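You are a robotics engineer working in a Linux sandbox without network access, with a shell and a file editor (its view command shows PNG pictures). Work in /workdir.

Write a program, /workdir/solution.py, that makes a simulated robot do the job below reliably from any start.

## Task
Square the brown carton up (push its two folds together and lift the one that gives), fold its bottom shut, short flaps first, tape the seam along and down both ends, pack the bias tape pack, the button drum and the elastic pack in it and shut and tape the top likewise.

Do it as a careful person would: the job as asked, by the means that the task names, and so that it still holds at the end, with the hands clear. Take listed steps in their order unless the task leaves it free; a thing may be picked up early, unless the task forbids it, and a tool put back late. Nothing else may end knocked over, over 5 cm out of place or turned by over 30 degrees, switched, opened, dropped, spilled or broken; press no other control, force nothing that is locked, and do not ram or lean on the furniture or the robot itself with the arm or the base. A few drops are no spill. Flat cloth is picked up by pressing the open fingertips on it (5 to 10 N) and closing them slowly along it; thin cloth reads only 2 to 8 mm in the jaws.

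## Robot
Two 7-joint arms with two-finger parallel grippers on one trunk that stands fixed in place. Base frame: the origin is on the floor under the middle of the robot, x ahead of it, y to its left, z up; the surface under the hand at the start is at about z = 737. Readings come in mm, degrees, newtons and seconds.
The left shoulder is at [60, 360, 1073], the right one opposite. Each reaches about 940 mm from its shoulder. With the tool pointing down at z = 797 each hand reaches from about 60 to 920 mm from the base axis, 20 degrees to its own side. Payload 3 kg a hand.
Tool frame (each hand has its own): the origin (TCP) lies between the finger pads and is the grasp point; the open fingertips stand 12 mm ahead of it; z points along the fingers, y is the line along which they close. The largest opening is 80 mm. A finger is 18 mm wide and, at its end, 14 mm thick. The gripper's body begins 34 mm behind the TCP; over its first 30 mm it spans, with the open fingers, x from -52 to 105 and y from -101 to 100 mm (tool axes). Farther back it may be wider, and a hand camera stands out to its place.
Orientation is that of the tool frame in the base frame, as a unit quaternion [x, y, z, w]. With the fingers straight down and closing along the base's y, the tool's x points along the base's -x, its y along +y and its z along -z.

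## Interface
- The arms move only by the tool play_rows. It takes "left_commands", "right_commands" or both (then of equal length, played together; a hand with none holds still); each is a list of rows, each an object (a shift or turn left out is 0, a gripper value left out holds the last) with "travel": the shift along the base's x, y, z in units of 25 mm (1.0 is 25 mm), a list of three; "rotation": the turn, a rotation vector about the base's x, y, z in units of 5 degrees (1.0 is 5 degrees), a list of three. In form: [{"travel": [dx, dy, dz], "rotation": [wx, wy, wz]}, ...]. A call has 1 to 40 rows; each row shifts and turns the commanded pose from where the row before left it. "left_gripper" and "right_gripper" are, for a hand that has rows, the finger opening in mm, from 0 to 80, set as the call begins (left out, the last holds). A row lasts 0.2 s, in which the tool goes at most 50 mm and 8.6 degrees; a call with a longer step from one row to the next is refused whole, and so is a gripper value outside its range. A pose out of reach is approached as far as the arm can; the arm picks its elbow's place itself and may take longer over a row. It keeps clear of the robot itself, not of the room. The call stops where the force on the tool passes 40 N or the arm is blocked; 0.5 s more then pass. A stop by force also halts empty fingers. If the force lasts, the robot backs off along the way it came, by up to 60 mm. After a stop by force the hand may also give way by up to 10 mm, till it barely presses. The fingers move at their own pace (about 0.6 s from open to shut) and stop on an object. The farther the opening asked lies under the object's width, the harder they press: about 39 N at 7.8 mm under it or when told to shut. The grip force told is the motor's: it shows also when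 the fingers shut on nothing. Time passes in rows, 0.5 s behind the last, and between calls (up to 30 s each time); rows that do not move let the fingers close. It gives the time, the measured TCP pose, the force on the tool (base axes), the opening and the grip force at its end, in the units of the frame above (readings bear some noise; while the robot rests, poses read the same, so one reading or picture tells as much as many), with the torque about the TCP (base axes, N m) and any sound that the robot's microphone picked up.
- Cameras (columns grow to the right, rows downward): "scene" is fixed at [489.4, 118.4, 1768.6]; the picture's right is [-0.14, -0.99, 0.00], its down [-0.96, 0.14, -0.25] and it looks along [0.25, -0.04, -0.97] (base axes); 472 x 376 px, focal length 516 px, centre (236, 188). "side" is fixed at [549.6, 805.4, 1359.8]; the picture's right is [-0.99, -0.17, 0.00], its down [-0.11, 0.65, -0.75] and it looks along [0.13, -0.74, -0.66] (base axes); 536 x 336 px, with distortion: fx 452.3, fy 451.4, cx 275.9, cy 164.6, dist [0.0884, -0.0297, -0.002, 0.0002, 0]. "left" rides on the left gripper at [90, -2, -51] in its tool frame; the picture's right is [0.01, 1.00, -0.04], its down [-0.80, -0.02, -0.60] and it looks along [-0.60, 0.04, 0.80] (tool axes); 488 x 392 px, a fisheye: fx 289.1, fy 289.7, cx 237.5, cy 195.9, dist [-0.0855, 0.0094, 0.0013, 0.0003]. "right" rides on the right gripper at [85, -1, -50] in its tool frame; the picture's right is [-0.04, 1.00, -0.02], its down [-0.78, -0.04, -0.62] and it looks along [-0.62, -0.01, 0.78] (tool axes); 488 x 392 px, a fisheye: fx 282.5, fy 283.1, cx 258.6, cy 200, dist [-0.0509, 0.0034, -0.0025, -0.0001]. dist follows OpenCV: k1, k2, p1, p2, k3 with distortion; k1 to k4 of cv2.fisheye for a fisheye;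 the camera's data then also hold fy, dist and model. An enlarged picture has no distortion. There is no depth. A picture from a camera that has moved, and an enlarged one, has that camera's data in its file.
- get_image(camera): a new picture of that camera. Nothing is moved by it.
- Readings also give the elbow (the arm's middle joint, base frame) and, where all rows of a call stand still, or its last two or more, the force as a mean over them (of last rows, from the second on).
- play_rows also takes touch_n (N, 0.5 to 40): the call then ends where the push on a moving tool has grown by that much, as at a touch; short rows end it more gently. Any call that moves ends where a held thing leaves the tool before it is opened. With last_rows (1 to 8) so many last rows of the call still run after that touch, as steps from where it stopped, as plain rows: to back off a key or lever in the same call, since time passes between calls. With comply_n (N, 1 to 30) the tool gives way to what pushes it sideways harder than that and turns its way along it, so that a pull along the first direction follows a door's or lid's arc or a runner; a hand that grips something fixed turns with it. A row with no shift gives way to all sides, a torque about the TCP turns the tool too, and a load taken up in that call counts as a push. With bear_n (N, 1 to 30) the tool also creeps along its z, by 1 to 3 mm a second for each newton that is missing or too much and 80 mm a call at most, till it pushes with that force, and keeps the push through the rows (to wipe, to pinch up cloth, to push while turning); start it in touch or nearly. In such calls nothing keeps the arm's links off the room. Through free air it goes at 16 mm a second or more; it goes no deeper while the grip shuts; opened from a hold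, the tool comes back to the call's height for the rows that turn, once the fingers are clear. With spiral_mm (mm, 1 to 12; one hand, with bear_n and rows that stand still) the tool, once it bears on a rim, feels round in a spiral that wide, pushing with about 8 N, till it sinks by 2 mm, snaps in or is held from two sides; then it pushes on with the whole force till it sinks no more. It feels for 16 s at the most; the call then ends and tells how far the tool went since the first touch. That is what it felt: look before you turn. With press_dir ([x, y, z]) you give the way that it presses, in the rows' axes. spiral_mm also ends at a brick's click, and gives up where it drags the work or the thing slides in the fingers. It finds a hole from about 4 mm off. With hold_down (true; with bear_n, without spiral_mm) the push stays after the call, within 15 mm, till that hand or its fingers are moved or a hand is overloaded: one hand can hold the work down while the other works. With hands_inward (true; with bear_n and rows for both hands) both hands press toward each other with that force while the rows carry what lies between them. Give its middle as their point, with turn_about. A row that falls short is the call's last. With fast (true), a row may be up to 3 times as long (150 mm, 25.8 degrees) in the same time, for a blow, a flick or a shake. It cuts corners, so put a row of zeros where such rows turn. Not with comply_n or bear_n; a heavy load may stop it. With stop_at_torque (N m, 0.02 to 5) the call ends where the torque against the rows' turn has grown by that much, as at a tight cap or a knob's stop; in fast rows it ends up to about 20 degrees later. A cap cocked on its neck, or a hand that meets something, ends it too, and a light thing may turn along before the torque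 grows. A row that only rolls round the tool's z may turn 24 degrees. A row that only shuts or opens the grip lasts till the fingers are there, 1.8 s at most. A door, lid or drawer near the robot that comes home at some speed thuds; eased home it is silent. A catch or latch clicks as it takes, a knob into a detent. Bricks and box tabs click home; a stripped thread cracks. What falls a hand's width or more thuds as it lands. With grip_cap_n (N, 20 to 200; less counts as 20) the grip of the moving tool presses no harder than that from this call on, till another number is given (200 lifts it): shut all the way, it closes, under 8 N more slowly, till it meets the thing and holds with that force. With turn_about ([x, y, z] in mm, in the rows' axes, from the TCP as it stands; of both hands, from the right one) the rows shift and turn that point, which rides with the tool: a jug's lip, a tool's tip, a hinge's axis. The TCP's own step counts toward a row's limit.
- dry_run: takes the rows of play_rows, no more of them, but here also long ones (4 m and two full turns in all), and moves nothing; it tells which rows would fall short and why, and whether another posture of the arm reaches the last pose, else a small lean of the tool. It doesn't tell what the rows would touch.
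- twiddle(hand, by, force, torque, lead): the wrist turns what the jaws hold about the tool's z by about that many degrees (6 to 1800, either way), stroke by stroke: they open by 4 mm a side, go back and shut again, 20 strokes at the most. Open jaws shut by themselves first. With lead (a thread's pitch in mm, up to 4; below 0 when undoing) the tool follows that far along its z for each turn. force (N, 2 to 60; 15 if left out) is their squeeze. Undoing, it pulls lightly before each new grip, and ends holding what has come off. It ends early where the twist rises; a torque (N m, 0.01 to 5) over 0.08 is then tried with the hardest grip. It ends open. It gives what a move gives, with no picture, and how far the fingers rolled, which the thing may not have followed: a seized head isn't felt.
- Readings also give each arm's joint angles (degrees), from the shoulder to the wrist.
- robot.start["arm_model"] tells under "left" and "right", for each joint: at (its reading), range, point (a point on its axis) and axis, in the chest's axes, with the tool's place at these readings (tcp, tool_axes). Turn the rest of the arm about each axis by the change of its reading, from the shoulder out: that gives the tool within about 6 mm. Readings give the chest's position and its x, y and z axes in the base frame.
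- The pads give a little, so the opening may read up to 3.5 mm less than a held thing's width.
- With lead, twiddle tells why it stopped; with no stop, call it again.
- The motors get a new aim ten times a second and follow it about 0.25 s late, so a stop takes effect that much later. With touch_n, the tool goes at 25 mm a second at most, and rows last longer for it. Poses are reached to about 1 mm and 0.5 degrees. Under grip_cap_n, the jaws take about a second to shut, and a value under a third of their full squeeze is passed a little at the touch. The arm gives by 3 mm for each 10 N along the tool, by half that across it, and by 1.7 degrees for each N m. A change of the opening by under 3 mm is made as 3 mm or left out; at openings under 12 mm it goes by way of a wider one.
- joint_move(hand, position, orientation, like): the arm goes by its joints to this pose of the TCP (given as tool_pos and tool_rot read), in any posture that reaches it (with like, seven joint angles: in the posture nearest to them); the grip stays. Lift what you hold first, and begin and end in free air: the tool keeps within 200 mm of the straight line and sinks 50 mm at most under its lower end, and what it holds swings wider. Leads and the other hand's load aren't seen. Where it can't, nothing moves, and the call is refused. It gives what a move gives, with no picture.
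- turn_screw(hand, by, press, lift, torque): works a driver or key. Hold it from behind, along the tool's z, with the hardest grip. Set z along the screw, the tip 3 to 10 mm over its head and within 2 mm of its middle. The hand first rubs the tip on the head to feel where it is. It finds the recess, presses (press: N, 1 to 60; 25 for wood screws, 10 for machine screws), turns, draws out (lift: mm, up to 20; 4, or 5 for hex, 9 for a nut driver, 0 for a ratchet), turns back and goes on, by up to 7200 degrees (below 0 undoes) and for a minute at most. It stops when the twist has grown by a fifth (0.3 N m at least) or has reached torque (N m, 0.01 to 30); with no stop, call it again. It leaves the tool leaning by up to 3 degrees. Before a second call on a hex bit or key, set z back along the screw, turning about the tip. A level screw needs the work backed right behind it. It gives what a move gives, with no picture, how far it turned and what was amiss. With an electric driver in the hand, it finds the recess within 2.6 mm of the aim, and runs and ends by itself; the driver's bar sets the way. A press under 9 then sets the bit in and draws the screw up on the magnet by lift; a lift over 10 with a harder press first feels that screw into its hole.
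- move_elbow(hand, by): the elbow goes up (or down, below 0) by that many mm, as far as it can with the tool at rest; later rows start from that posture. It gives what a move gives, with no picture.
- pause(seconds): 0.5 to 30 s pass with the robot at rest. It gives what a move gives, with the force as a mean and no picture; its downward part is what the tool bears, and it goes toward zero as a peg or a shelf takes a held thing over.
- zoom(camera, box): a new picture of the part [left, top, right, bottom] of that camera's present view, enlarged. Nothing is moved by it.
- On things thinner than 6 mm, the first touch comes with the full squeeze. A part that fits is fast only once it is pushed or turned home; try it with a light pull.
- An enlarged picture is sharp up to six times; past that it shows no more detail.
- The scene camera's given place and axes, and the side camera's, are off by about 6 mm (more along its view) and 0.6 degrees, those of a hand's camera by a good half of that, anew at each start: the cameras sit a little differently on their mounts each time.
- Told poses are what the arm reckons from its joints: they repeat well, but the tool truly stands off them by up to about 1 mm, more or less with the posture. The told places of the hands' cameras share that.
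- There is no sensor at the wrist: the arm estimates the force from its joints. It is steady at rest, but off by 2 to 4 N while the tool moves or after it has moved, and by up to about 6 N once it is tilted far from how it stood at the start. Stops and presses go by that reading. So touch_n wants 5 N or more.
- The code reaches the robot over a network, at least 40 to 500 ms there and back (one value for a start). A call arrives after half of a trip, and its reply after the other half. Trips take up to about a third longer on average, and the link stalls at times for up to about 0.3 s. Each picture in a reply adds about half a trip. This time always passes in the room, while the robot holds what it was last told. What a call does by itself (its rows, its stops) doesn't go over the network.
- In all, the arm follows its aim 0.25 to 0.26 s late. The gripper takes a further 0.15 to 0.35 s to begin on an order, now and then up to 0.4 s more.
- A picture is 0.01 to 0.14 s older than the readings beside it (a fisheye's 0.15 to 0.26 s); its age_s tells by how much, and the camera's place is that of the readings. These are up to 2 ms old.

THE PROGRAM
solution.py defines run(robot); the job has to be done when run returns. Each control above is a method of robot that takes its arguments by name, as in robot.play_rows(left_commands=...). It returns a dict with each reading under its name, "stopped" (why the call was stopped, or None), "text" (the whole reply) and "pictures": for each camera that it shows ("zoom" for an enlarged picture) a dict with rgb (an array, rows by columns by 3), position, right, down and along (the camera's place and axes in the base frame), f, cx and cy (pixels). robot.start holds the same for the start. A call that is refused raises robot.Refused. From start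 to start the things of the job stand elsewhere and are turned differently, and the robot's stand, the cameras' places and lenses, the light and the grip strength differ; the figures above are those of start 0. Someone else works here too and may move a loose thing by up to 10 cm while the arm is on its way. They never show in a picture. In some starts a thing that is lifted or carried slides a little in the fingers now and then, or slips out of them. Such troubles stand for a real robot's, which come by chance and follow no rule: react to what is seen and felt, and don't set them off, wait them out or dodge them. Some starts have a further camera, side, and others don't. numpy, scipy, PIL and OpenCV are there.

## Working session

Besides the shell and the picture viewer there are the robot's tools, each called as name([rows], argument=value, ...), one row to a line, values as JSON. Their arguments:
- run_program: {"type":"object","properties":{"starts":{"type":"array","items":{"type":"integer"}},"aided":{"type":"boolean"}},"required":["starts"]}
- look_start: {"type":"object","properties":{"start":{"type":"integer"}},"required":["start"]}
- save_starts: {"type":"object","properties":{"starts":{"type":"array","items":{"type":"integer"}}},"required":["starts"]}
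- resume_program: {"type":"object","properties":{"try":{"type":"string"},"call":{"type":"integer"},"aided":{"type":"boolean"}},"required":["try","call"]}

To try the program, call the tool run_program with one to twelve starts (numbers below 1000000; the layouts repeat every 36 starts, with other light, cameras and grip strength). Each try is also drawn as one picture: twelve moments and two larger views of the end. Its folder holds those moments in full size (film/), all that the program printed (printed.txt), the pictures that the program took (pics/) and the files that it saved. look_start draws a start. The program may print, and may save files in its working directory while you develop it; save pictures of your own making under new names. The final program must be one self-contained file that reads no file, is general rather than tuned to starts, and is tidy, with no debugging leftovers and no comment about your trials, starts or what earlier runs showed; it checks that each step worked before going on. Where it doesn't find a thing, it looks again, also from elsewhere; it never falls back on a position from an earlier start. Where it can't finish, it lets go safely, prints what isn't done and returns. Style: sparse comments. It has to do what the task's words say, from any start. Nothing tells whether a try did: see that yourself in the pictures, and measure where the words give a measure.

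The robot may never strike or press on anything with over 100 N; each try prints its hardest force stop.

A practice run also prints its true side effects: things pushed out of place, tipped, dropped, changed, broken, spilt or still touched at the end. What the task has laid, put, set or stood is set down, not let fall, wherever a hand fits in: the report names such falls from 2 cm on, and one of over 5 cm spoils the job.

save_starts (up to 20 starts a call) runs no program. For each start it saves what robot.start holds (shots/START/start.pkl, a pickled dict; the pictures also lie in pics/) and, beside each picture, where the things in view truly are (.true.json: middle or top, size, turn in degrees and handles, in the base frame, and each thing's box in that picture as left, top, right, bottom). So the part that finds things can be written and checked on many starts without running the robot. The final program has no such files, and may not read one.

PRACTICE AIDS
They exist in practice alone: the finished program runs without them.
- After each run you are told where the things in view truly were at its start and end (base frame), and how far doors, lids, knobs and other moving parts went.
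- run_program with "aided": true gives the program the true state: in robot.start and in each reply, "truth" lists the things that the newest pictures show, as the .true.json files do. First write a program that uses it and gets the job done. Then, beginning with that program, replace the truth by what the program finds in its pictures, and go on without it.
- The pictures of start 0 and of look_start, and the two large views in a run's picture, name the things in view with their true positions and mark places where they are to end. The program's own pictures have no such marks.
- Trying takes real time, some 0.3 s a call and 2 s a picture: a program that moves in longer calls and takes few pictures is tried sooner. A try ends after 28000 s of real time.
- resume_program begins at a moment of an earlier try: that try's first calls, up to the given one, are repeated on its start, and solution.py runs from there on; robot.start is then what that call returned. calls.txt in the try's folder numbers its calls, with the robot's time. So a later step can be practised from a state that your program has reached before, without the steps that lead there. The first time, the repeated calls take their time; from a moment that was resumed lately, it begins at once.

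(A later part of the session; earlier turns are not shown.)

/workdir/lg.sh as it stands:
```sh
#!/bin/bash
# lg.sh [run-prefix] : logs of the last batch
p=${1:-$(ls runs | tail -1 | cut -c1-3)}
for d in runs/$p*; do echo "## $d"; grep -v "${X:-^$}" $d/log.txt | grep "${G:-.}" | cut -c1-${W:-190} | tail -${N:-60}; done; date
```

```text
truly, at the end (base frame, mm): brown carton middle [404.0, -14.0, 801.0], turned -168.0 degrees; bias tape pack middle [385.0, 41.0, 766.0], turned 101.0 degrees; brown carton inside top [388.0, 61.0, 756.0], turned -168.0 degrees; button drum middle [375.0, 103.0, 768.0], turned 92.0 degrees; elastic pack middle [386.0, 42.0, 792.0], turned 100.0 degrees; brown carton right top flap middle [312.0, 47.0, 847.0], turned to 89.9 degrees (shut 90.0, open 0.0); brown carton right wall middle [275.0, 38.0, 801.0], turned to 87.4 degrees (shut 90.0, open 0.0); brown carton back top flap middle [373.0, 98.0, 851.0], turned to 90.2 degrees (shut 90.0, open 0.0); brown carton front top flap middle [396.0, 24.0, 851.0], turned to 90.2 degrees (shut 90.0, open 0.0); brown carton back wall middle [366.0, 135.0, 800.0], turned to 92.6 degrees (shut 90.0, open 0.0); brown carton back bottom flap middle [373.0, 98.0, 750.0], turned to 90.0 degrees (shut 90.0, open 0.0); brown carton front bottom flap middle [396.0, 24.0, 750.0], turned to 90.0 degrees (shut 90.0, open 0.0); brown carton left top flap middle [457.0, 75.0, 847.0], turned to 89.9 degrees (shut 90.0, open 0.0); brown carton left bottom flap middle [457.0, 74.0, 754.0], turned to 89.7 degrees (shut 90.0, open 0.0); brown carton left wall middle [494.0, 84.0, 801.0], turned to 87.4 degrees (shut 90.0, open 0.0); red tape gun middle [712.0, 494.0, 777.0], turned -2.0 degrees
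truly, parts that move: brown carton left bottom flap turns from 90 (shut) to 0 (open) degrees: 0 at the start, 0 to 99.4 on the way, 89.7 at the end; brown carton front bottom flap turns from 90 (shut) to 0 (open) degrees: 0 at the start, -0.3 to 90.3 on the way, 90 at the end; brown carton left wall turns from 90 (shut) to 0 (open) degrees: 2 at the start, 2 to 89.7 on the way, 87.4 at the end; brown carton back bottom flap turns from 90 (shut) to 0 (open) degrees: 0 at the start, 0 to 90.3 on the way, 90 at the end; brown carton back wall turns from 90 (shut) to 0 (open) degrees: 178 at the start, 90.3 to 178 on the way, 92.6 at the end; brown carton left top flap turns from 90 (shut) to 0 (open) degrees: 0 at the start, 0 to 90.5 on the way, 89.9 at the end; brown carton front top flap turns from 90 (shut) to 0 (open) degrees: 0 at the start, -3.3 to 90.3 on the way, 90.2 at the end; brown carton back top flap turns from 90 (shut) to 0 (open) degrees: 0 at the start, -95 to 90.3 on the way, 90.2 at the end

start 80: the program ran to its end; ended at 934 s after 492 calls; force stops 0; side effects: order tape was dropped, not set down; picture: runs/093_start80/film.png
truly, at the start (base frame, mm): brown carton middle [598.0, 279.0, 737.0], turned -173.0 degrees; bias tape pack middle [611.0, -92.0, 761.0], turned -155.0 degrees; brown carton inside top [593.0, 324.0, 814.0], turned -173.0 degrees; button drum middle [545.0, -29.0, 762.0], turned -135.0 degrees; elastic pack middle [642.0, 5.0, 760.0], turned 15.0 degrees; brown carton back bottom flap middle [439.0, 349.0, 746.0], turned to 0.0 degrees (shut 90.0, open 0.0); brown carton right bottom flap middle [404.0, 341.0, 739.0], turned to -0.0 degrees (shut 90.0, open 0.0); order board middle [609.0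, -53.0, 741.0], turned -71.0 degrees; small yellow t-shirt middle [749.0, -293.0, 787.0], its own corners (two of the hem, then the upper outer ends) [[790.0, -360.0, 756.0], [749.0, -300.0, 756.0], [813.0, -203.0, 756.0], [707.0, -377.0, 756.0]], the middle of its top edge [730.0, -208.0, 760.0], 20% lying open; brown carton back wall middle [450.0, 261.0, 746.0], turned to 178.0 degrees (shut 90.0, open 0.0); dark willow basket middle [759.0, -291.0, 772.0], turned 28.0 degrees; brown carton front bottom flap middle [587.0, 367.0, 737.0], turned to 0.0 degrees (shut 90.0, open 0.0); brown carton left bottom flap middle [623.0, 368.0, 743.0], turned to 0.0 degrees (shut 90.0, open 0.0); brown carton back top flap middle [461.0, 173.0, 746.0], turned to 0.0 degrees (shut 90.0, open 0.0); brown carton right top flap middle [425.0, 172.0, 739.0], turned to -0.0 degrees (shut 90.0, open 0.0); brown carton left wall middle [633.0, 284.0, 743.0], turned to 2.0 degrees (shut 90.0, open 0.0)
truly, at the end (base frame, mm): brown carton middle [411.0, 37.0, 788.0], turned -167.0 degrees; bias tape pack middle [404.0, 165.0, 756.0], turned -160.0 degrees; brown carton inside top [394.0, 112.0, 743.0], turned -167.0 degrees; button drum middle [306.0, 103.0, 758.0], turned 174.0 degrees; elastic pack middle [391.0, 92.0, 752.0], turned 104.0 degrees; brown carton right top flap middle [318.0, 97.0, 834.0], turned to 89.9 degrees (shut 90.0, open 0.0); brown carton right wall middle [282.0, 87.0, 788.0], turned to 87.5 degrees (shut 90.0, open 0.0); brown carton right bottom flap middle [318.0, 97.0, 741.0], turned to 89.7 degrees (shut 90.0, open 0.0); brown carton back top flap middle [379.0, 148.0, 838.0], turned to 90.2 degrees (shut 90.0, open 0.0); brown carton front top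 flap middle [402.0, 75.0, 838.0], turned to 90.2 degrees (shut 90.0, open 0.0); brown carton back wall middle [371.0, 186.0, 787.0], turned to 92.5 degrees (shut 90.0, open 0.0); brown carton back bottom flap middle [379.0, 148.0, 737.0], turned to 90.0 degrees (shut 90.0, open 0.0); brown carton front bottom flap middle [402.0, 75.0, 737.0], turned to 90.0 degrees (shut 90.0, open 0.0); brown carton left top flap middle [463.0, 126.0, 834.0], turned to 89.9 degrees (shut 90.0, open 0.0); brown carton left bottom flap middle [463.0, 126.0, 741.0], turned to 89.7 degrees (shut 90.0, open 0.0); brown carton left wall middle [500.0, 136.0, 788.0], turned to 87.5 degrees (shut 90.0, open 0.0)
truly, parts that move: brown carton back bottom flap turns from 90 (shut) to 0 (open) degrees: 0 at the start, 0 to 90.3 on the way, 90 at the end; brown carton right bottom flap turns from 90 (shut) to 0 (open) degrees: -0 at the start, -0 to 90.6 on the way, 89.7 at the end; brown carton back wall turns from 90 (shut) to 0 (open) degrees: 178 at the start, 89.4 to 178 on the way, 92.5 at the end; brown carton front bottom flap turns from 90 (shut) to 0 (open) degrees: 0 at the start, -0.1 to 90.3 on the way, 90 at the end; brown carton left bottom flap turns from 90 (shut) to 0 (open) degrees: 0 at the start, 0 to 99.9 on the way, 89.7 at the end; brown carton back top flap turns from 90 (shut) to 0 (open) degrees: 0 at the start, -65.8 to 90.3 on the way, 90.2 at the end; brown carton right top flap turns from 90 (shut) to 0 (open) degrees: -0 at the start, -0.1 to 99.7 on the way, 89.9 at the end; brown carton left wall turns from 90 (shut) to 0 (open) degrees: 2 at the start, 2 to 90.6 on the way, 87.5 at the end

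start 81: the program ran to its end; ended at 1198 s after 539 calls; force stops 1, the hardest at 41 N; side effects: none; picture: runs/093_start81/film.png
truly, at the start (base frame, mm): brown carton middle [626.0, 177.0, 746.0], turned -82.0 degrees; bias tape pack middle [595.0, -203.0, 771.0], turned -173.0 degrees; brown carton inside top [582.0, 171.0, 823.0], turned -82.0 degrees; button drum middle [669.0, -146.0, 772.0], turned -167.0 degrees; elastic pack middle [673.0, -267.0, 770.0], turned -89.0 degrees; red tape gun middle [606.0, 396.0, 773.0], turned 11.0 degrees; order board middle [635.0, -209.0, 750.0], turned -167.0 degrees; brown carton left wall middle [622.0, 211.0, 753.0], turned to 2.0 degrees (shut 90.0, open 0.0); brown carton back bottom flap middle [558.0, 16.0, 755.0], turned to 0.0 degrees (shut 90.0, open 0.0); brown carton left bottom flap middle [537.0, 200.0, 753.0], turned to 0.0 degrees (shut 90.0, open 0.0); brown carton left top flap middle [706.0, 223.0, 753.0], turned to 0.0 degrees (shut 90.0, open 0.0); brown carton front bottom flap middle [538.0, 165.0, 746.0], turned to 0.0 degrees (shut 90.0, open 0.0); brown carton front top flap middle [714.0, 189.0, 746.0], turned to 0.0 degrees (shut 90.0, open 0.0); brown carton back wall middle [647.0, 28.0, 755.0], turned to 178.0 degrees (shut 90.0, open 0.0); brown carton back top flap middle [735.0, 40.0, 755.0], turned to 0.0 degrees (shut 90.0, open 0.0); carton leaflet middle [918.0, 193.0, 877.0], turned -89.0 degrees
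truly, at the end (base frame, mm): brown carton middle [407.0, -49.0, 797.0], turned -169.0 degrees; brown carton right top flap middle [316.0, 13.0, 843.0], turned to 90.0 degrees (shut 90.0, open 0.0); brown carton right wall middle [279.0, 4.0, 797.0], turned to 87.4 degrees (shut 90.0, open 0.0); brown carton back top flap middle [378.0, 63.0, 848.0], turned to 89.6 degrees (shut 90.0, open 0.0); brown carton front top flap middle [400.0, -12.0, 847.0], turned to 90.3 degrees (shut 90.0, open 0.0); brown carton back wall middle [371.0, 100.0, 797.0], turned to 92.6 degrees (shut 90.0, open 0.0); brown carton back bottom flap middle [378.0, 63.0, 746.0], turned to 90.0 degrees (shut 90.0, open 0.0); brown carton front bottom flap middle [400.0, -12.0, 746.0], turned to 90.0 degrees (shut 90.0, open 0.0); brown carton left top flap middle [462.0, 38.0, 843.0], turned to 90.0 degrees (shut 90.0, open 0.0); brown carton left bottom flap middle [462.0, 38.0, 750.0], turned to 89.7 degrees (shut 90.0, open 0.0); brown carton left wall middle [499.0, 47.0, 797.0], turned to 87.4 degrees (shut 90.0, open 0.0); red tape gun middle [604.0, 395.0, 773.0], turned 11.0 degrees; blue shorts middle [574.0, 608.0, 795.0], its own corners (two of the hem, then the upper outer ends) [[609.0, 660.0, 765.0], [501.0, 630.0, 765.0], [482.0, 651.0, 789.0], [608.0, 703.0, 768.0]], the middle of its top edge [488.0, 609.0, 809.0], 20% lying open; wicker basket middle [564.0, 605.0, 780.0], turned 5.0 degrees
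truly, parts that move: brown carton left wall turns from 90 (shut) to 0 (open) degrees: 2 at the start, 2 to 91.1 on the way, 87.4 at the end; brown carton back bottom flap turns from 90 (shut) to 0 (open) degrees: 0 at the start, -0.4 to 90.3 on the way, 90 at the end; brown carton left bottom flap turns from 90 (shut) to 0 (open) degrees: 0 at the start, 0 to 99.8 on the way, 89.7 at the end; brown carton left top flap turns from 90 (shut) to 0 (open) degrees: 0 at the start, 0 to 90.2 on the way, 90 at the end; brown carton front bottom flap turns from 90 (shut) to 0 (open) degrees: 0 at the start, 0 to 90.2 on the way, 90 at the end; brown carton front top flap turns from 90 (shut) to 0 (open) degrees: 0 at the start, -2.2 to 90.3 on the way, 90.3 at the end; brown carton back wall turns from 90 (shut) to 0 (open) degrees: 178 at the start, 88.9 to 178 on the way, 92.6 at the end; brown carton back top flap turns from 90 (shut) to 0 (open) degrees: 0 at the start, -95.3 to 90.3 on the way, 89.6 at the end

start 82: the program ran to its end; ended at 784 s after 396 calls; force stops 0; side effects: none; picture: runs/093_start82/film.png
truly, at the start (base frame, mm): brown carton middle [602.0, 113.0, 741.0], turned -102.0 degrees; bias tape pack middle [539.0, -314.0, 765.0], turned -154.0 degrees; brown carton inside top [558.0, 122.0, 818.0], turned -102.0 degrees; button drum middle [518.0, -250.0, 766.0], turned -75.0 degrees; elastic pack middle [624.0, -238.0, 764.0], turned 11.0 degrees; brown carton left bottom flap middle [525.0, 164.0, 747.0], turned to 0.0 degrees (shut 90.0, open 0.0); brown carton left wall middle [609.0, 147.0, 747.0], turned to 2.0 degrees (shut 90.0, open 0.0); brown carton front bottom flap middle [515.0, 131.0, 741.0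], turned to 0.0 degrees (shut 90.0, open 0.0); brown carton left top flap middle [692.0, 130.0, 747.0], turned to 0.0 degrees (shut 90.0, open 0.0); brown carton front top flap middle [689.0, 95.0, 741.0], turned to 0.0 degrees (shut 90.0, open 0.0); red tape gun middle [738.0, 436.0, 768.0], turned -22.0 degrees; order board middle [566.0, -271.0, 745.0], turned -91.0 degrees; brown carton back bottom flap middle [484.0, -16.0, 750.0], turned to 0.0 degrees (shut 90.0, open 0.0); brown carton back wall middle [571.0, -34.0, 750.0], turned to 178.0 degrees (shut 90.0, open 0.0); carton leaflet middle [904.0, 83.0, 872.0], turned -94.0 degrees; brown carton back top flap middle [658.0, -52.0, 750.0], turned to 0.0 degrees (shut 90.0, open 0.0)
truly, at the end (base frame, mm): brown carton middle [411.0, -16.0, 792.0], turned -166.0 degrees; bias tape pack middle [391.0, 37.0, 757.0], turned -74.0 degrees; brown carton inside top [392.0, 58.0, 747.0], turned -166.0 degrees; elastic pack middle [392.0, 40.0, 784.0], turned 104.0 degrees; brown carton right top flap middle [317.0, 41.0, 838.0], turned to 89.9 degrees (shut 90.0, open 0.0); brown carton right wall middle [281.0, 31.0, 792.0], turned to 87.4 degrees (shut 90.0, open 0.0); brown carton back top flap middle [377.0, 94.0, 842.0], turned to 90.2 degrees (shut 90.0, open 0.0); brown carton front top flap middle [402.0, 21.0, 842.0], turned to 90.2 degrees (shut 90.0, open 0.0); brown carton back wall middle [368.0, 131.0, 792.0], turned to 92.6 degrees (shut 90.0, open 0.0); brown carton back bottom flap middle [377.0, 94.0, 741.0], turned to 90.0 degrees (shut 90.0, open 0.0); brown carton front bottom flap middle [402.0, 21.0, 741.0], turned to 90.0 degrees (shut 90.0, open 0.0); brown carton left top flap middle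 [461.0, 74.0, 838.0], turned to 89.9 degrees (shut 90.0, open 0.0); brown carton left bottom flap middle [461.0, 74.0, 745.0], turned to 89.7 degrees (shut 90.0, open 0.0); brown carton left wall middle [498.0, 85.0, 792.0], turned to 87.4 degrees (shut 90.0, open 0.0); red tape gun middle [737.0, 437.0, 768.0], turned -22.0 degrees; blue shorts middle [635.0, 652.0, 791.0], its own corners (two of the hem, then the upper outer ends) [[678.0, 697.0, 760.0], [567.0, 686.0, 760.0], [552.0, 710.0, 784.0], [684.0, 740.0, 763.0]], the middle of its top edge [550.0, 667.0, 804.0], 19% lying open
truly, parts that move: brown carton left bottom flap turns from 90 (shut) to 0 (open) degrees: 0 at the start, 0 to 99.7 on the way, 89.7 at the end; brown carton left wall turns from 90 (shut) to 0 (open) degrees: 2 at the start, 2 to 90.4 on the way, 87.4 at the end; brown carton front bottom flap turns from 90 (shut) to 0 (open) degrees: 0 at the start, -0.1 to 90.3 on the way, 90 at the end; brown carton left top flap turns from 90 (shut) to 0 (open) degrees: 0 at the start, 0 to 90.7 on the way, 89.9 at the end; brown carton front top flap turns from 90 (shut) to 0 (open) degrees: 0 at the start, -3 to 90.3 on the way, 90.2 at the end; brown carton back bottom flap turns from 90 (shut) to 0 (open) degrees: 0 at the start, 0 to 90.3 on the way, 90 at the end; brown carton back wall turns from 90 (shut) to 0 (open) degrees: 178 at the start, 89.6 to 178 on the way, 92.6 at the end; brown carton back top flap turns from 90 (shut) to 0 (open) degrees: 0 at the start, -66 to 90.3 on the way, 90.2 at the end

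start 84: the program ran to its end; ended at 1141 s after 498 calls; force stops 0; side effects: post carton front top is still touched; picture: runs/093_start84/film.png
truly, at the start (base frame, mm): brown carton middle [678.0, 104.0, 734.0], turned -114.0 degrees; bias tape pack middle [637.0, -335.0, 757.0], turned -58.0 degrees; brown carton inside top [637.0, 122.0, 810.0], turned -114.0 degrees; button drum middle [724.0, -289.0, 758.0], turned 98.0 degrees; elastic pack middle [720.0, -406.0, 756.0], turned -93.0 degrees; brown carton left bottom flap middle [614.0, 170.0, 740.0], turned to 0.0 degrees (shut 90.0, open 0.0); brown carton front bottom flap middle [596.0, 140.0, 734.0], turned to 0.0 degrees (shut 90.0, open 0.0); order board middle [687.0, -327.0, 737.0], turned 167.0 degrees; brown carton left wall middle [692.0, 136.0, 740.0], turned to 2.0 degrees (shut 90.0, open 0.0); red tape gun middle [772.0, 321.0, 761.0], turned 8.0 degrees; brown carton left top flap middle [769.0, 102.0, 740.0], turned to 0.0 degrees (shut 90.0, open 0.0); brown carton right top flap middle [681.0, -100.0, 736.0], turned to -0.0 degrees (shut 90.0, open 0.0); brown carton back bottom flap middle [536.0, 2.0, 743.0], turned to 0.0 degrees (shut 90.0, open 0.0); brown carton front top flap middle [759.0, 68.0, 734.0], turned to 0.0 degrees (shut 90.0, open 0.0); brown carton back top flap middle [699.0, -69.0, 743.0], turned to 0.0 degrees (shut 90.0, open 0.0); brown carton right wall middle [603.0, -66.0, 736.0], turned to 2.0 degrees (shut 90.0, open 0.0)
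truly, at the end (base frame, mm): brown carton middle [570.0, 8.0, 784.0], turned -168.0 degrees; bias tape pack middle [554.0, 58.0, 750.0], turned 100.0 degrees; brown carton inside top [555.0, 83.0, 740.0], turned -168.0 degrees; button drum middle [545.0, 121.0, 750.0], turned -70.0 degrees; elastic pack middle [558.0, 56.0, 777.0], turned 104.0 degrees; brown carton front top flap middle [562.0, 45.0, 835.0], turned to 90.0 degrees (shut 90.0, open 0.0); brown carton left top flap middle [624.0, 96.0, 831.0], turned to 89.7 degrees (shut 90.0, open 0.0); brown carton back top flap middle [540.0, 120.0, 835.0], turned to 89.7 degrees (shut 90.0, open 0.0); brown carton left wall middle [661.0, 105.0, 784.0], turned to 87.4 degrees (shut 90.0, open 0.0); brown carton right top flap middle [479.0, 69.0, 831.0], turned to 89.7 degrees (shut 90.0, open 0.0); brown carton front bottom flap middle [562.0, 45.0, 734.0], turned to 90.0 degrees (shut 90.0, open 0.0); brown carton left bottom flap middle [624.0, 96.0, 737.0], turned to 89.7 degrees (shut 90.0, open 0.0); brown carton back wall middle [533.0, 157.0, 784.0], turned to 92.6 degrees (shut 90.0, open 0.0); brown carton back bottom flap middle [540.0, 120.0, 734.0], turned to 90.0 degrees (shut 90.0, open 0.0); brown carton right wall middle [442.0, 60.0, 784.0], turned to 87.4 degrees (shut 90.0, open 0.0); red tape gun middle [743.0, 8.0, 778.0], turned 70.0 degrees
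truly, parts that move: brown carton left bottom flap turns from 90 (shut) to 0 (open) degrees: 0 at the start, 0 to 99.7 on the way, 89.7 at the end; brown carton front bottom flap turns from 90 (shut) to 0 (open) degrees: 0 at the start, -0.2 to 90.3 on the way, 90 at the end; brown carton left wall turns from 90 (shut) to 0 (open) degrees: 2 at the start, 2 to 90.7 on the way, 87.4 at the end; brown carton left top flap turns from 90 (shut) to 0 (open) degrees: 0 at the start, 0 to 90.3 on the way, 89.7 at the end; brown carton right top flap turns from 90 (shut) to 0 (open) degrees: -0 at the start, -0 to 99.9 on the way, 89.7 at the end; brown carton back bottom flap turns from 90 (shut) to 0 (open) degrees: 0 at the start, 0 to 90.3 on the way, 90 at the end; brown carton front top flap turns from 90 (shut) to 0 (open) degrees: 0 at the start, -2.6 to 90.3 on the way, 90 at the end; brown carton back top flap turns from 90 (shut) to 0 (open) degrees: 0 at the start, -94.8 to 90.3 on the way, 89.7 at the end

start 86: the program ran to its end; ended at 617 s after 270 calls; force stops 0; side effects: none; picture: runs/093_start86/film.png
truly, at the start (base frame, mm): bias tape pack middle [639.0, -140.0, 767.0], turned -154.0 degrees; brown carton inside top [526.0, 200.0, 820.0], turned -135.0 degrees; button drum middle [680.0, -214.0, 767.0], turned -156.0 degrees; elastic pack middle [572.0, -218.0, 766.0], turned -69.0 degrees; brown carton left bottom flap middle [522.0, 254.0, 750.0], turned to 0.0 degrees (shut 90.0, open 0.0); brown carton front bottom flap middle [494.0, 232.0, 744.0], turned to 0.0 degrees (shut 90.0, open 0.0); brown carton left wall middle [582.0, 194.0, 750.0], turned to 2.0 degrees (shut 90.0, open 0.0); brown carton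 back bottom flap middle [388.0, 126.0, 753.0], turned to 0.0 degrees (shut 90.0, open 0.0); brown carton back wall middle [451.0, 63.0, 753.0], turned to 178.0 degrees (shut 90.0, open 0.0); brown carton left top flap middle [642.0, 133.0, 750.0], turned to 0.0 degrees (shut 90.0, open 0.0); brown carton front top flap middle [620.0, 106.0, 744.0], turned to 0.0 degrees (shut 90.0, open 0.0); order board middle [636.0, -179.0, 747.0], turned 83.0 degrees; brown carton right bottom flap middle [366.0, 98.0, 746.0], turned to -0.0 degrees (shut 90.0, open 0.0); brown carton right wall middle [426.0, 38.0, 746.0], turned to 2.0 degrees (shut 90.0, open 0.0); brown carton back top flap middle [514.0, 0.0, 753.0], turned to 0.0 degrees (shut 90.0, open 0.0); small yellow t-shirt middle [603.0, -427.0, 792.0], its own corners (two of the hem, then the upper outer ends) [[604.0, -506.0, 762.0], [599.0, -433.0, 762.0], [704.0, -382.0, 762.0], [524.0, -478.0, 762.0]], the middle of its top edge [630.0, -343.0, 766.0], 20% lying open
truly, at the end (base frame, mm): brown carton middle [410.0, -13.0, 868.0], turned 19.0 degrees; bias tape pack middle [639.0, -140.0, 767.0], turned -154.0 degrees; brown carton inside top [385.0, 60.0, 913.0], turned 19.0 degrees; button drum middle [680.0, -214.0, 767.0], turned -156.0 degrees; elastic pack middle [572.0, -218.0, 766.0], turned -69.0 degrees; brown carton front bottom flap middle [397.0, 23.0, 919.0], turned to 90.1 degrees (shut 90.0, open 0.0); brown carton right bottom flap middle [457.0, 86.0, 915.0], turned to 89.8 degrees (shut 90.0, open 0.0); brown carton back bottom flap middle [378.0, 99.0, 919.0], turned to 90.1 degrees (shut 90.0, open 0.0); brown carton left bottom flap middle [318.0, 36.0, 915.0], turned to 89.8 degrees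 (shut 90.0, open 0.0); brown carton right wall middle [494.0, 97.0, 868.0], turned to 87.5 degrees (shut 90.0, open 0.0); brown carton back wall middle [366.0, 135.0, 868.0], turned to 92.5 degrees (shut 90.0, open 0.0); brown carton left wall middle [282.0, 25.0, 868.0], turned to 87.5 degrees (shut 90.0, open 0.0); brown carton front top flap middle [409.0, -12.0, 779.0], turned to 1.0 degrees (shut 90.0, open 0.0); brown carton right top flap middle [494.0, 97.0, 783.0], turned to -0.1 degrees (shut 90.0, open 0.0); brown carton left top flap middle [282.0, 25.0, 783.0], turned to 0.0 degrees (shut 90.0, open 0.0); brown carton back top flap middle [366.0, 135.0, 779.0], turned to 0.3 degrees (shut 90.0, open 0.0)
truly, parts that move: brown carton left bottom flap turns from 90 (shut) to 0 (open) degrees: 0 at the start, 0 to 99.6 on the way, 89.8 at the end; brown carton front bottom flap turns from 90 (shut) to 0 (open) degrees: 0 at the start, -0.2 to 90.3 on the way, 90.1 at the end; brown carton left wall turns from 90 (shut) to 0 (open) degrees: 2 at the start, 2 to 89.4 on the way, 87.5 at the end; brown carton back bottom flap turns from 90 (shut) to 0 (open) degrees: 0 at the start, 0 to 90.3 on the way, 90.1 at the end; brown carton back wall turns from 90 (shut) to 0 (open) degrees: 178 at the start, 90.6 to 178 on the way, 92.5 at the end; brown carton left top flap turns from 90 (shut) to 0 (open) degrees: 0 at the start, 0 to 0 on the way, 0 at the end; brown carton front top flap turns from 90 (shut) to 0 (open) degrees: 0 at the start, -2.6 to 4 on the way, 1 at the end; brown carton right bottom flap turns from 90 (shut) to 0 (open) degrees: -0 at the start, -0 to 90.9 on the way, 89.8 at the end

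start 88: the program ran to its end; ended at 791 s after 375 calls; force stops 0; side effects: none; picture: runs/093_start88/film.png
truly, at the start (base frame, mm): bias tape pack middle [685.0, -59.0, 760.0], turned 175.0 degrees; brown carton inside top [634.0, 330.0, 812.0], turned -128.0 degrees; button drum middle [699.0, -160.0, 761.0], turned -156.0 degrees; elastic pack middle [634.0, -131.0, 759.0], turned -39.0 degrees; brown carton back bottom flap middle [508.0, 239.0, 745.0], turned to 0.0 degrees (shut 90.0, open 0.0); order board middle [678.0, -106.0, 740.0], turned 82.0 degrees; brown carton right top flap middle [624.0, 105.0, 738.0], turned to -0.0 degrees (shut 90.0, open 0.0); brown carton right bottom flap middle [490.0, 208.0, 738.0], turned to -0.0 degrees (shut 90.0, open 0.0); brown carton right wall middle [557.0, 156.0, 738.0], turned to 2.0 degrees (shut 90.0, open 0.0); brown carton front bottom flap middle [599.0, 357.0, 736.0], turned to 0.0 degrees (shut 90.0, open 0.0); brown carton back top flap middle [649.0, 130.0, 745.0], turned to 0.0 degrees (shut 90.0, open 0.0); brown carton back wall middle [578.0, 184.0, 745.0], turned to 178.0 degrees (shut 90.0, open 0.0); brown carton left bottom flap middle [624.0, 383.0, 742.0], turned to 0.0 degrees (shut 90.0, open 0.0); brown carton left wall middle [691.0, 331.0, 742.0], turned to 2.0 degrees (shut 90.0, open 0.0); brown carton front top flap middle [740.0, 249.0, 736.0], turned to 0.0 degrees (shut 90.0, open 0.0)
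truly, at the end (base frame, mm): brown carton middle [459.0, 6.0, 786.0], turned -166.0 degrees; bias tape pack middle [442.0, 59.0, 752.0], turned -75.0 degrees; brown carton inside top [440.0, 81.0, 742.0], turned -166.0 degrees; button drum middle [427.0, 125.0, 753.0], turned -51.0 degrees; elastic pack middle [437.0, 58.0, 781.0], turned 104.0 degrees; brown carton right top flap middle [365.0, 64.0, 833.0], turned to 89.8 degrees (shut 90.0, open 0.0); brown carton right wall middle [329.0, 53.0, 786.0], turned to 87.5 degrees (shut 90.0, open 0.0); brown carton back top flap middle [425.0, 116.0, 837.0], turned to 90.1 degrees (shut 90.0, open 0.0); brown carton front top flap middle [450.0, 43.0, 837.0], turned to 90.1 degrees (shut 90.0, open 0.0); brown carton back wall middle [416.0, 154.0, 786.0], turned to 92.5 degrees (shut 90.0, open 0.0); brown carton back bottom flap middle [425.0, 116.0, 736.0], turned to 90.0 degrees (shut 90.0, open 0.0); brown carton front bottom flap middle [450.0, 43.0, 736.0], turned to 90.0 degrees (shut 90.0, open 0.0); brown carton left top flap middle [509.0, 96.0, 833.0], turned to 89.8 degrees (shut 90.0, open 0.0); brown carton left bottom flap middle [509.0, 96.0, 739.0], turned to 89.7 degrees (shut 90.0, open 0.0); brown carton left wall middle [546.0, 107.0, 786.0], turned to 87.5 degrees (shut 90.0, open 0.0); order board middle [678.0, -106.0, 740.0], turned 82.0 degrees
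truly, parts that move: brown carton back bottom flap turns from 90 (shut) to 0 (open) degrees: 0 at the start, 0 to 90.3 on the way, 90 at the end; brown carton right top flap turns from 90 (shut) to 0 (open) degrees: -0 at the start, -0 to 99.6 on the way, 89.8 at the end; brown carton right bottom flap turns from 90 (shut) to 0 (open) degrees: -0 at the start, -0 to 90.2 on the way, 89.7 at the end; brown carton right wall turns from 90 (shut) to 0 (open) degrees: 2 at the start, 2 to 90.3 on the way, 87.5 at the end; brown carton front bottom flap turns from 90 (shut) to 0 (open) degrees: 0 at the start, -0.2 to 90.3 on the way, 90 at the end; brown carton back top flap turns from 90 (shut) to 0 (open) degrees: 0 at the start, -95.4 to 90.3 on the way, 90.1 at the end; brown carton back wall turns from 90 (shut) to 0 (open) degrees: 178 at the start, 89.7 to 178 on the way, 92.5 at the end; brown carton left bottom flap turns from 90 (shut) to 0 (open) degrees: 0 at the start, 0 to 99.9 on the way, 89.7 at the end
```

```bash
cd /workdir && cat > sl.sh <<'E'
X='done [0-9] \|done 1[0-4]\|BOX [12]\|END\|>> .*held thing\|: row 1$\|REFUSED\|stopped: the held thing\|ACT grip_gun' W=${W:-230} ./lg.sh $1 | sed -E 's/; the comm.*//; s/stopped in row/row/; s/## runs.//; s/out of reach, approached as far as the arm can/OOR/; s/ \(1 is at the shoulder\)//; s/^\[([0-9]+) [0-9]+s\]/\1/; s/ W[0-9?]+ B.* t[0-9]+//; s/ < <lambda>.*//; s/the force on the tool passed its limit at/F/; s/Packing the //' | cut -c1-130
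E
bash sl.sh 093
```

```text
093_start61
55 >> open_tube left hand OOR: row 9 (row 9: joint 5, 6 at its end; short by 7.0 mm and 0.0 degrees)
55 Squaring stopped: a pose is out of reach
57 >> lift_hands left hand OOR: row 1 (row 1: joint 5, 6 at its end; short by 18.0 mm and 0.0 degrees)
57 FAILED 2 square the carton up Failed('a pose is out of reach') go:549 < _split:1595 < lift_hands:669 < square:808
093_start75
255 INJECT veer set_down 1,-6,126
256 >> veer heard: thud
343 INJECT roll tape_far_end 220,7,152
093_start76
121 INJECT roll tape_near_end -162,6,188
122 >> roll heard: snap, thud
147 Taping stopped: the tape gun is not in sight
169 Taping stopped: the tape gun is not in sight
191 Taping stopped: the tape gun is not in sight
213 Taping stopped: the tape gun is not in sight
235 Taping stopped: the tape gun is not in sight
235 FAILED 6 tape the bottom Failed('taping fails again and again') insist:665 < tape:1350
093_start77
221 bias tape pack stopped: the fingers missed the bias tape pack
239 bias tape pack stopped: the hand met something above the bias tape pack
258 bias tape pack stopped: the hand met something above the bias tape pack
276 bias tape pack stopped: the hand met something above the bias tape pack
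294 bias tape pack stopped: the hand met something above the bias tape pack
313 bias tape pack stopped: the hand met something above the bias tape pack
331 bias tape pack stopped: the hand met something above the bias tape pack
349 bias tape pack stopped: the hand met something above the bias tape pack
354 FAILED 9 pack the bias tape pack Failed('the bias tape pack could not be packed') pack:1475
093_start78
253 elastic pack stopped: row 8 (right hand): the held thing left the tool
273 elastic pack stopped: row 8 (right hand): the held thing left the tool
093_start80
136 INJECT roll tape_seam -121,4,187
263 bias tape pack stopped: the fingers missed the bias tape pack
282 bias tape pack stopped: the hand met something above the bias tape pack
300 bias tape pack stopped: the hand met something above the bias tape pack
321 INJECT veer set_down 107,56,128
322 >> veer heard: thud
350 INJECT set_down stow 1,40,66
351 >> set_down heard: thud
093_start81
260 INJECT set_down stow 0,-8,60
261 >> set_down heard: thud
349 INJECT roll tape_far_end 221,4,140
396 INJECT roll tape_far_end 254,5,120
399 >> roll row 2 (right hand): F 41 N 
399 Taping stopped: row 2 (right hand): F 41 N (the readings are from after the stop)
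463 Taping stopped: the tape does not take on an end of the carton
093_start82
211 bias tape pack stopped: the fingers missed the bias tape pack
255 INJECT set_down stow -1,41,-5
093_start84
105 >> reach_handle the left forearm leant on something, up to 9 N
106 >> grip_gun the left forearm leant on something, up to 7 N
107 >> grip_gun the left forearm leant on something, up to 10 N
108 >> grip_gun the left forearm leant on something, up to 7 N
109 >> grip_gun the left forearm leant on something, up to 7 N
345 INJECT tape_far_end run_gun 256,5,110
351 INJECT veer lay_gun 355,204,281
352 >> veer heard: thud, thud
370   see 1 [818.9  87.   69.6] roller 0.90
373   see 2 [810.2  81.7  68.8] roller 0.86
374   see 3 [818.9  87.4  69.8] roller 0.92
378   see 5 [818.8  87.3  69.9] roller 0.91
382   see 7 [818.9  87.3  69.9] roller 0.90
382 ACT drag_gun [260. -64.] 70 roller
407 Taping stopped: the tape gun is not in sight
429 Taping stopped: the tape gun is not in sight
451 Taping stopped: the tape gun is not in sight
473 Taping stopped: the tape gun is not in sight
495 Taping stopped: the tape gun is not in sight
495 FAILED 14 tape the top Failed('taping fails again and again') insist:665 < tape:1350
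093_start86
110 INJECT roll run_gun 75,265,75
123 ACT drag_gun [-62. 182.] 46 roll
135 ACT hoist_gun [-88. 275.] 62 roll
197 INJECT tape_far_end run_gun 263,6,108
266 >> tape the right forearm leant on something, up to 62 N | row 2 (right hand): the arm was blocked (forearm on something outsi
267 FAILED 6 tape the bottom Failed('row 2 (right hand): the arm was blocked (forearm on something outside)
093_start88
256 INJECT set_down stow 1,-6,77
257 >> set_down heard: thud
093_start91
113 INJECT roll run_gun 26,195,127
114 >> roll heard: thud
126 ACT drag_gun [ -2. 181.] 15 roll
134 >> drag_gun row 3 (left hand): F 50 N 
135 Taping stopped: row 3 (left hand): F 50 N (the readings are from after the stop) (hand on the other arm)
144 ACT drag_gun [-24. 192.] 20 roll
156 ACT hoist_gun [-45. 314.] 26 roll
192 INJECT roll run_gun -12,123,126
193 >> roll heard: thud
201   BOX none 1
205 ACT drag_gun [-47. 106.] 10 roll
205 Taping stopped: the tape gun is out of reach
210   BOX none 1
214 ACT drag_gun [-47. 106.] 10 roll
226 ACT drag_gun [-71. 111.] 8 roll
238 ACT hoist_gun [-93. 259.] 0 roll
245 ACT drag_gun [-93. 259.] 0 roll
257 ACT hoist_gun [-91. 260.] 5 roll
264 ACT drag_gun [-91. 260.] 5 roll
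276 ACT hoist_gun [-91. 261.] 9 roll
278 >> hover left hand OOR: row 4 (row 4: the arm would meet the robot's body; short by 34.0 mm and 0.0 degrees)
278 Taping stopped: a pose is out of reach
287 ACT hoist_gun [-62. 279.] 9 roll
289 >> hover left hand OOR: row 3 (row 3: the arm would meet the robot's body; short by 18.0 mm and 0.0 degrees)
289 Taping stopped: a pose is out of reach
298 ACT hoist_gun [-62. 279.] 9 roll
300 >> hover left hand OOR: row 3 (row 3: the arm would meet the robot's body; short by 18.0 mm and 0.0 degrees)
300 Taping stopped: a pose is out of reach
300 FAILED 6 tape the bottom Failed('taping fails again and again') insist:665 < tape:1350
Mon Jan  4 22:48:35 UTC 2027
```

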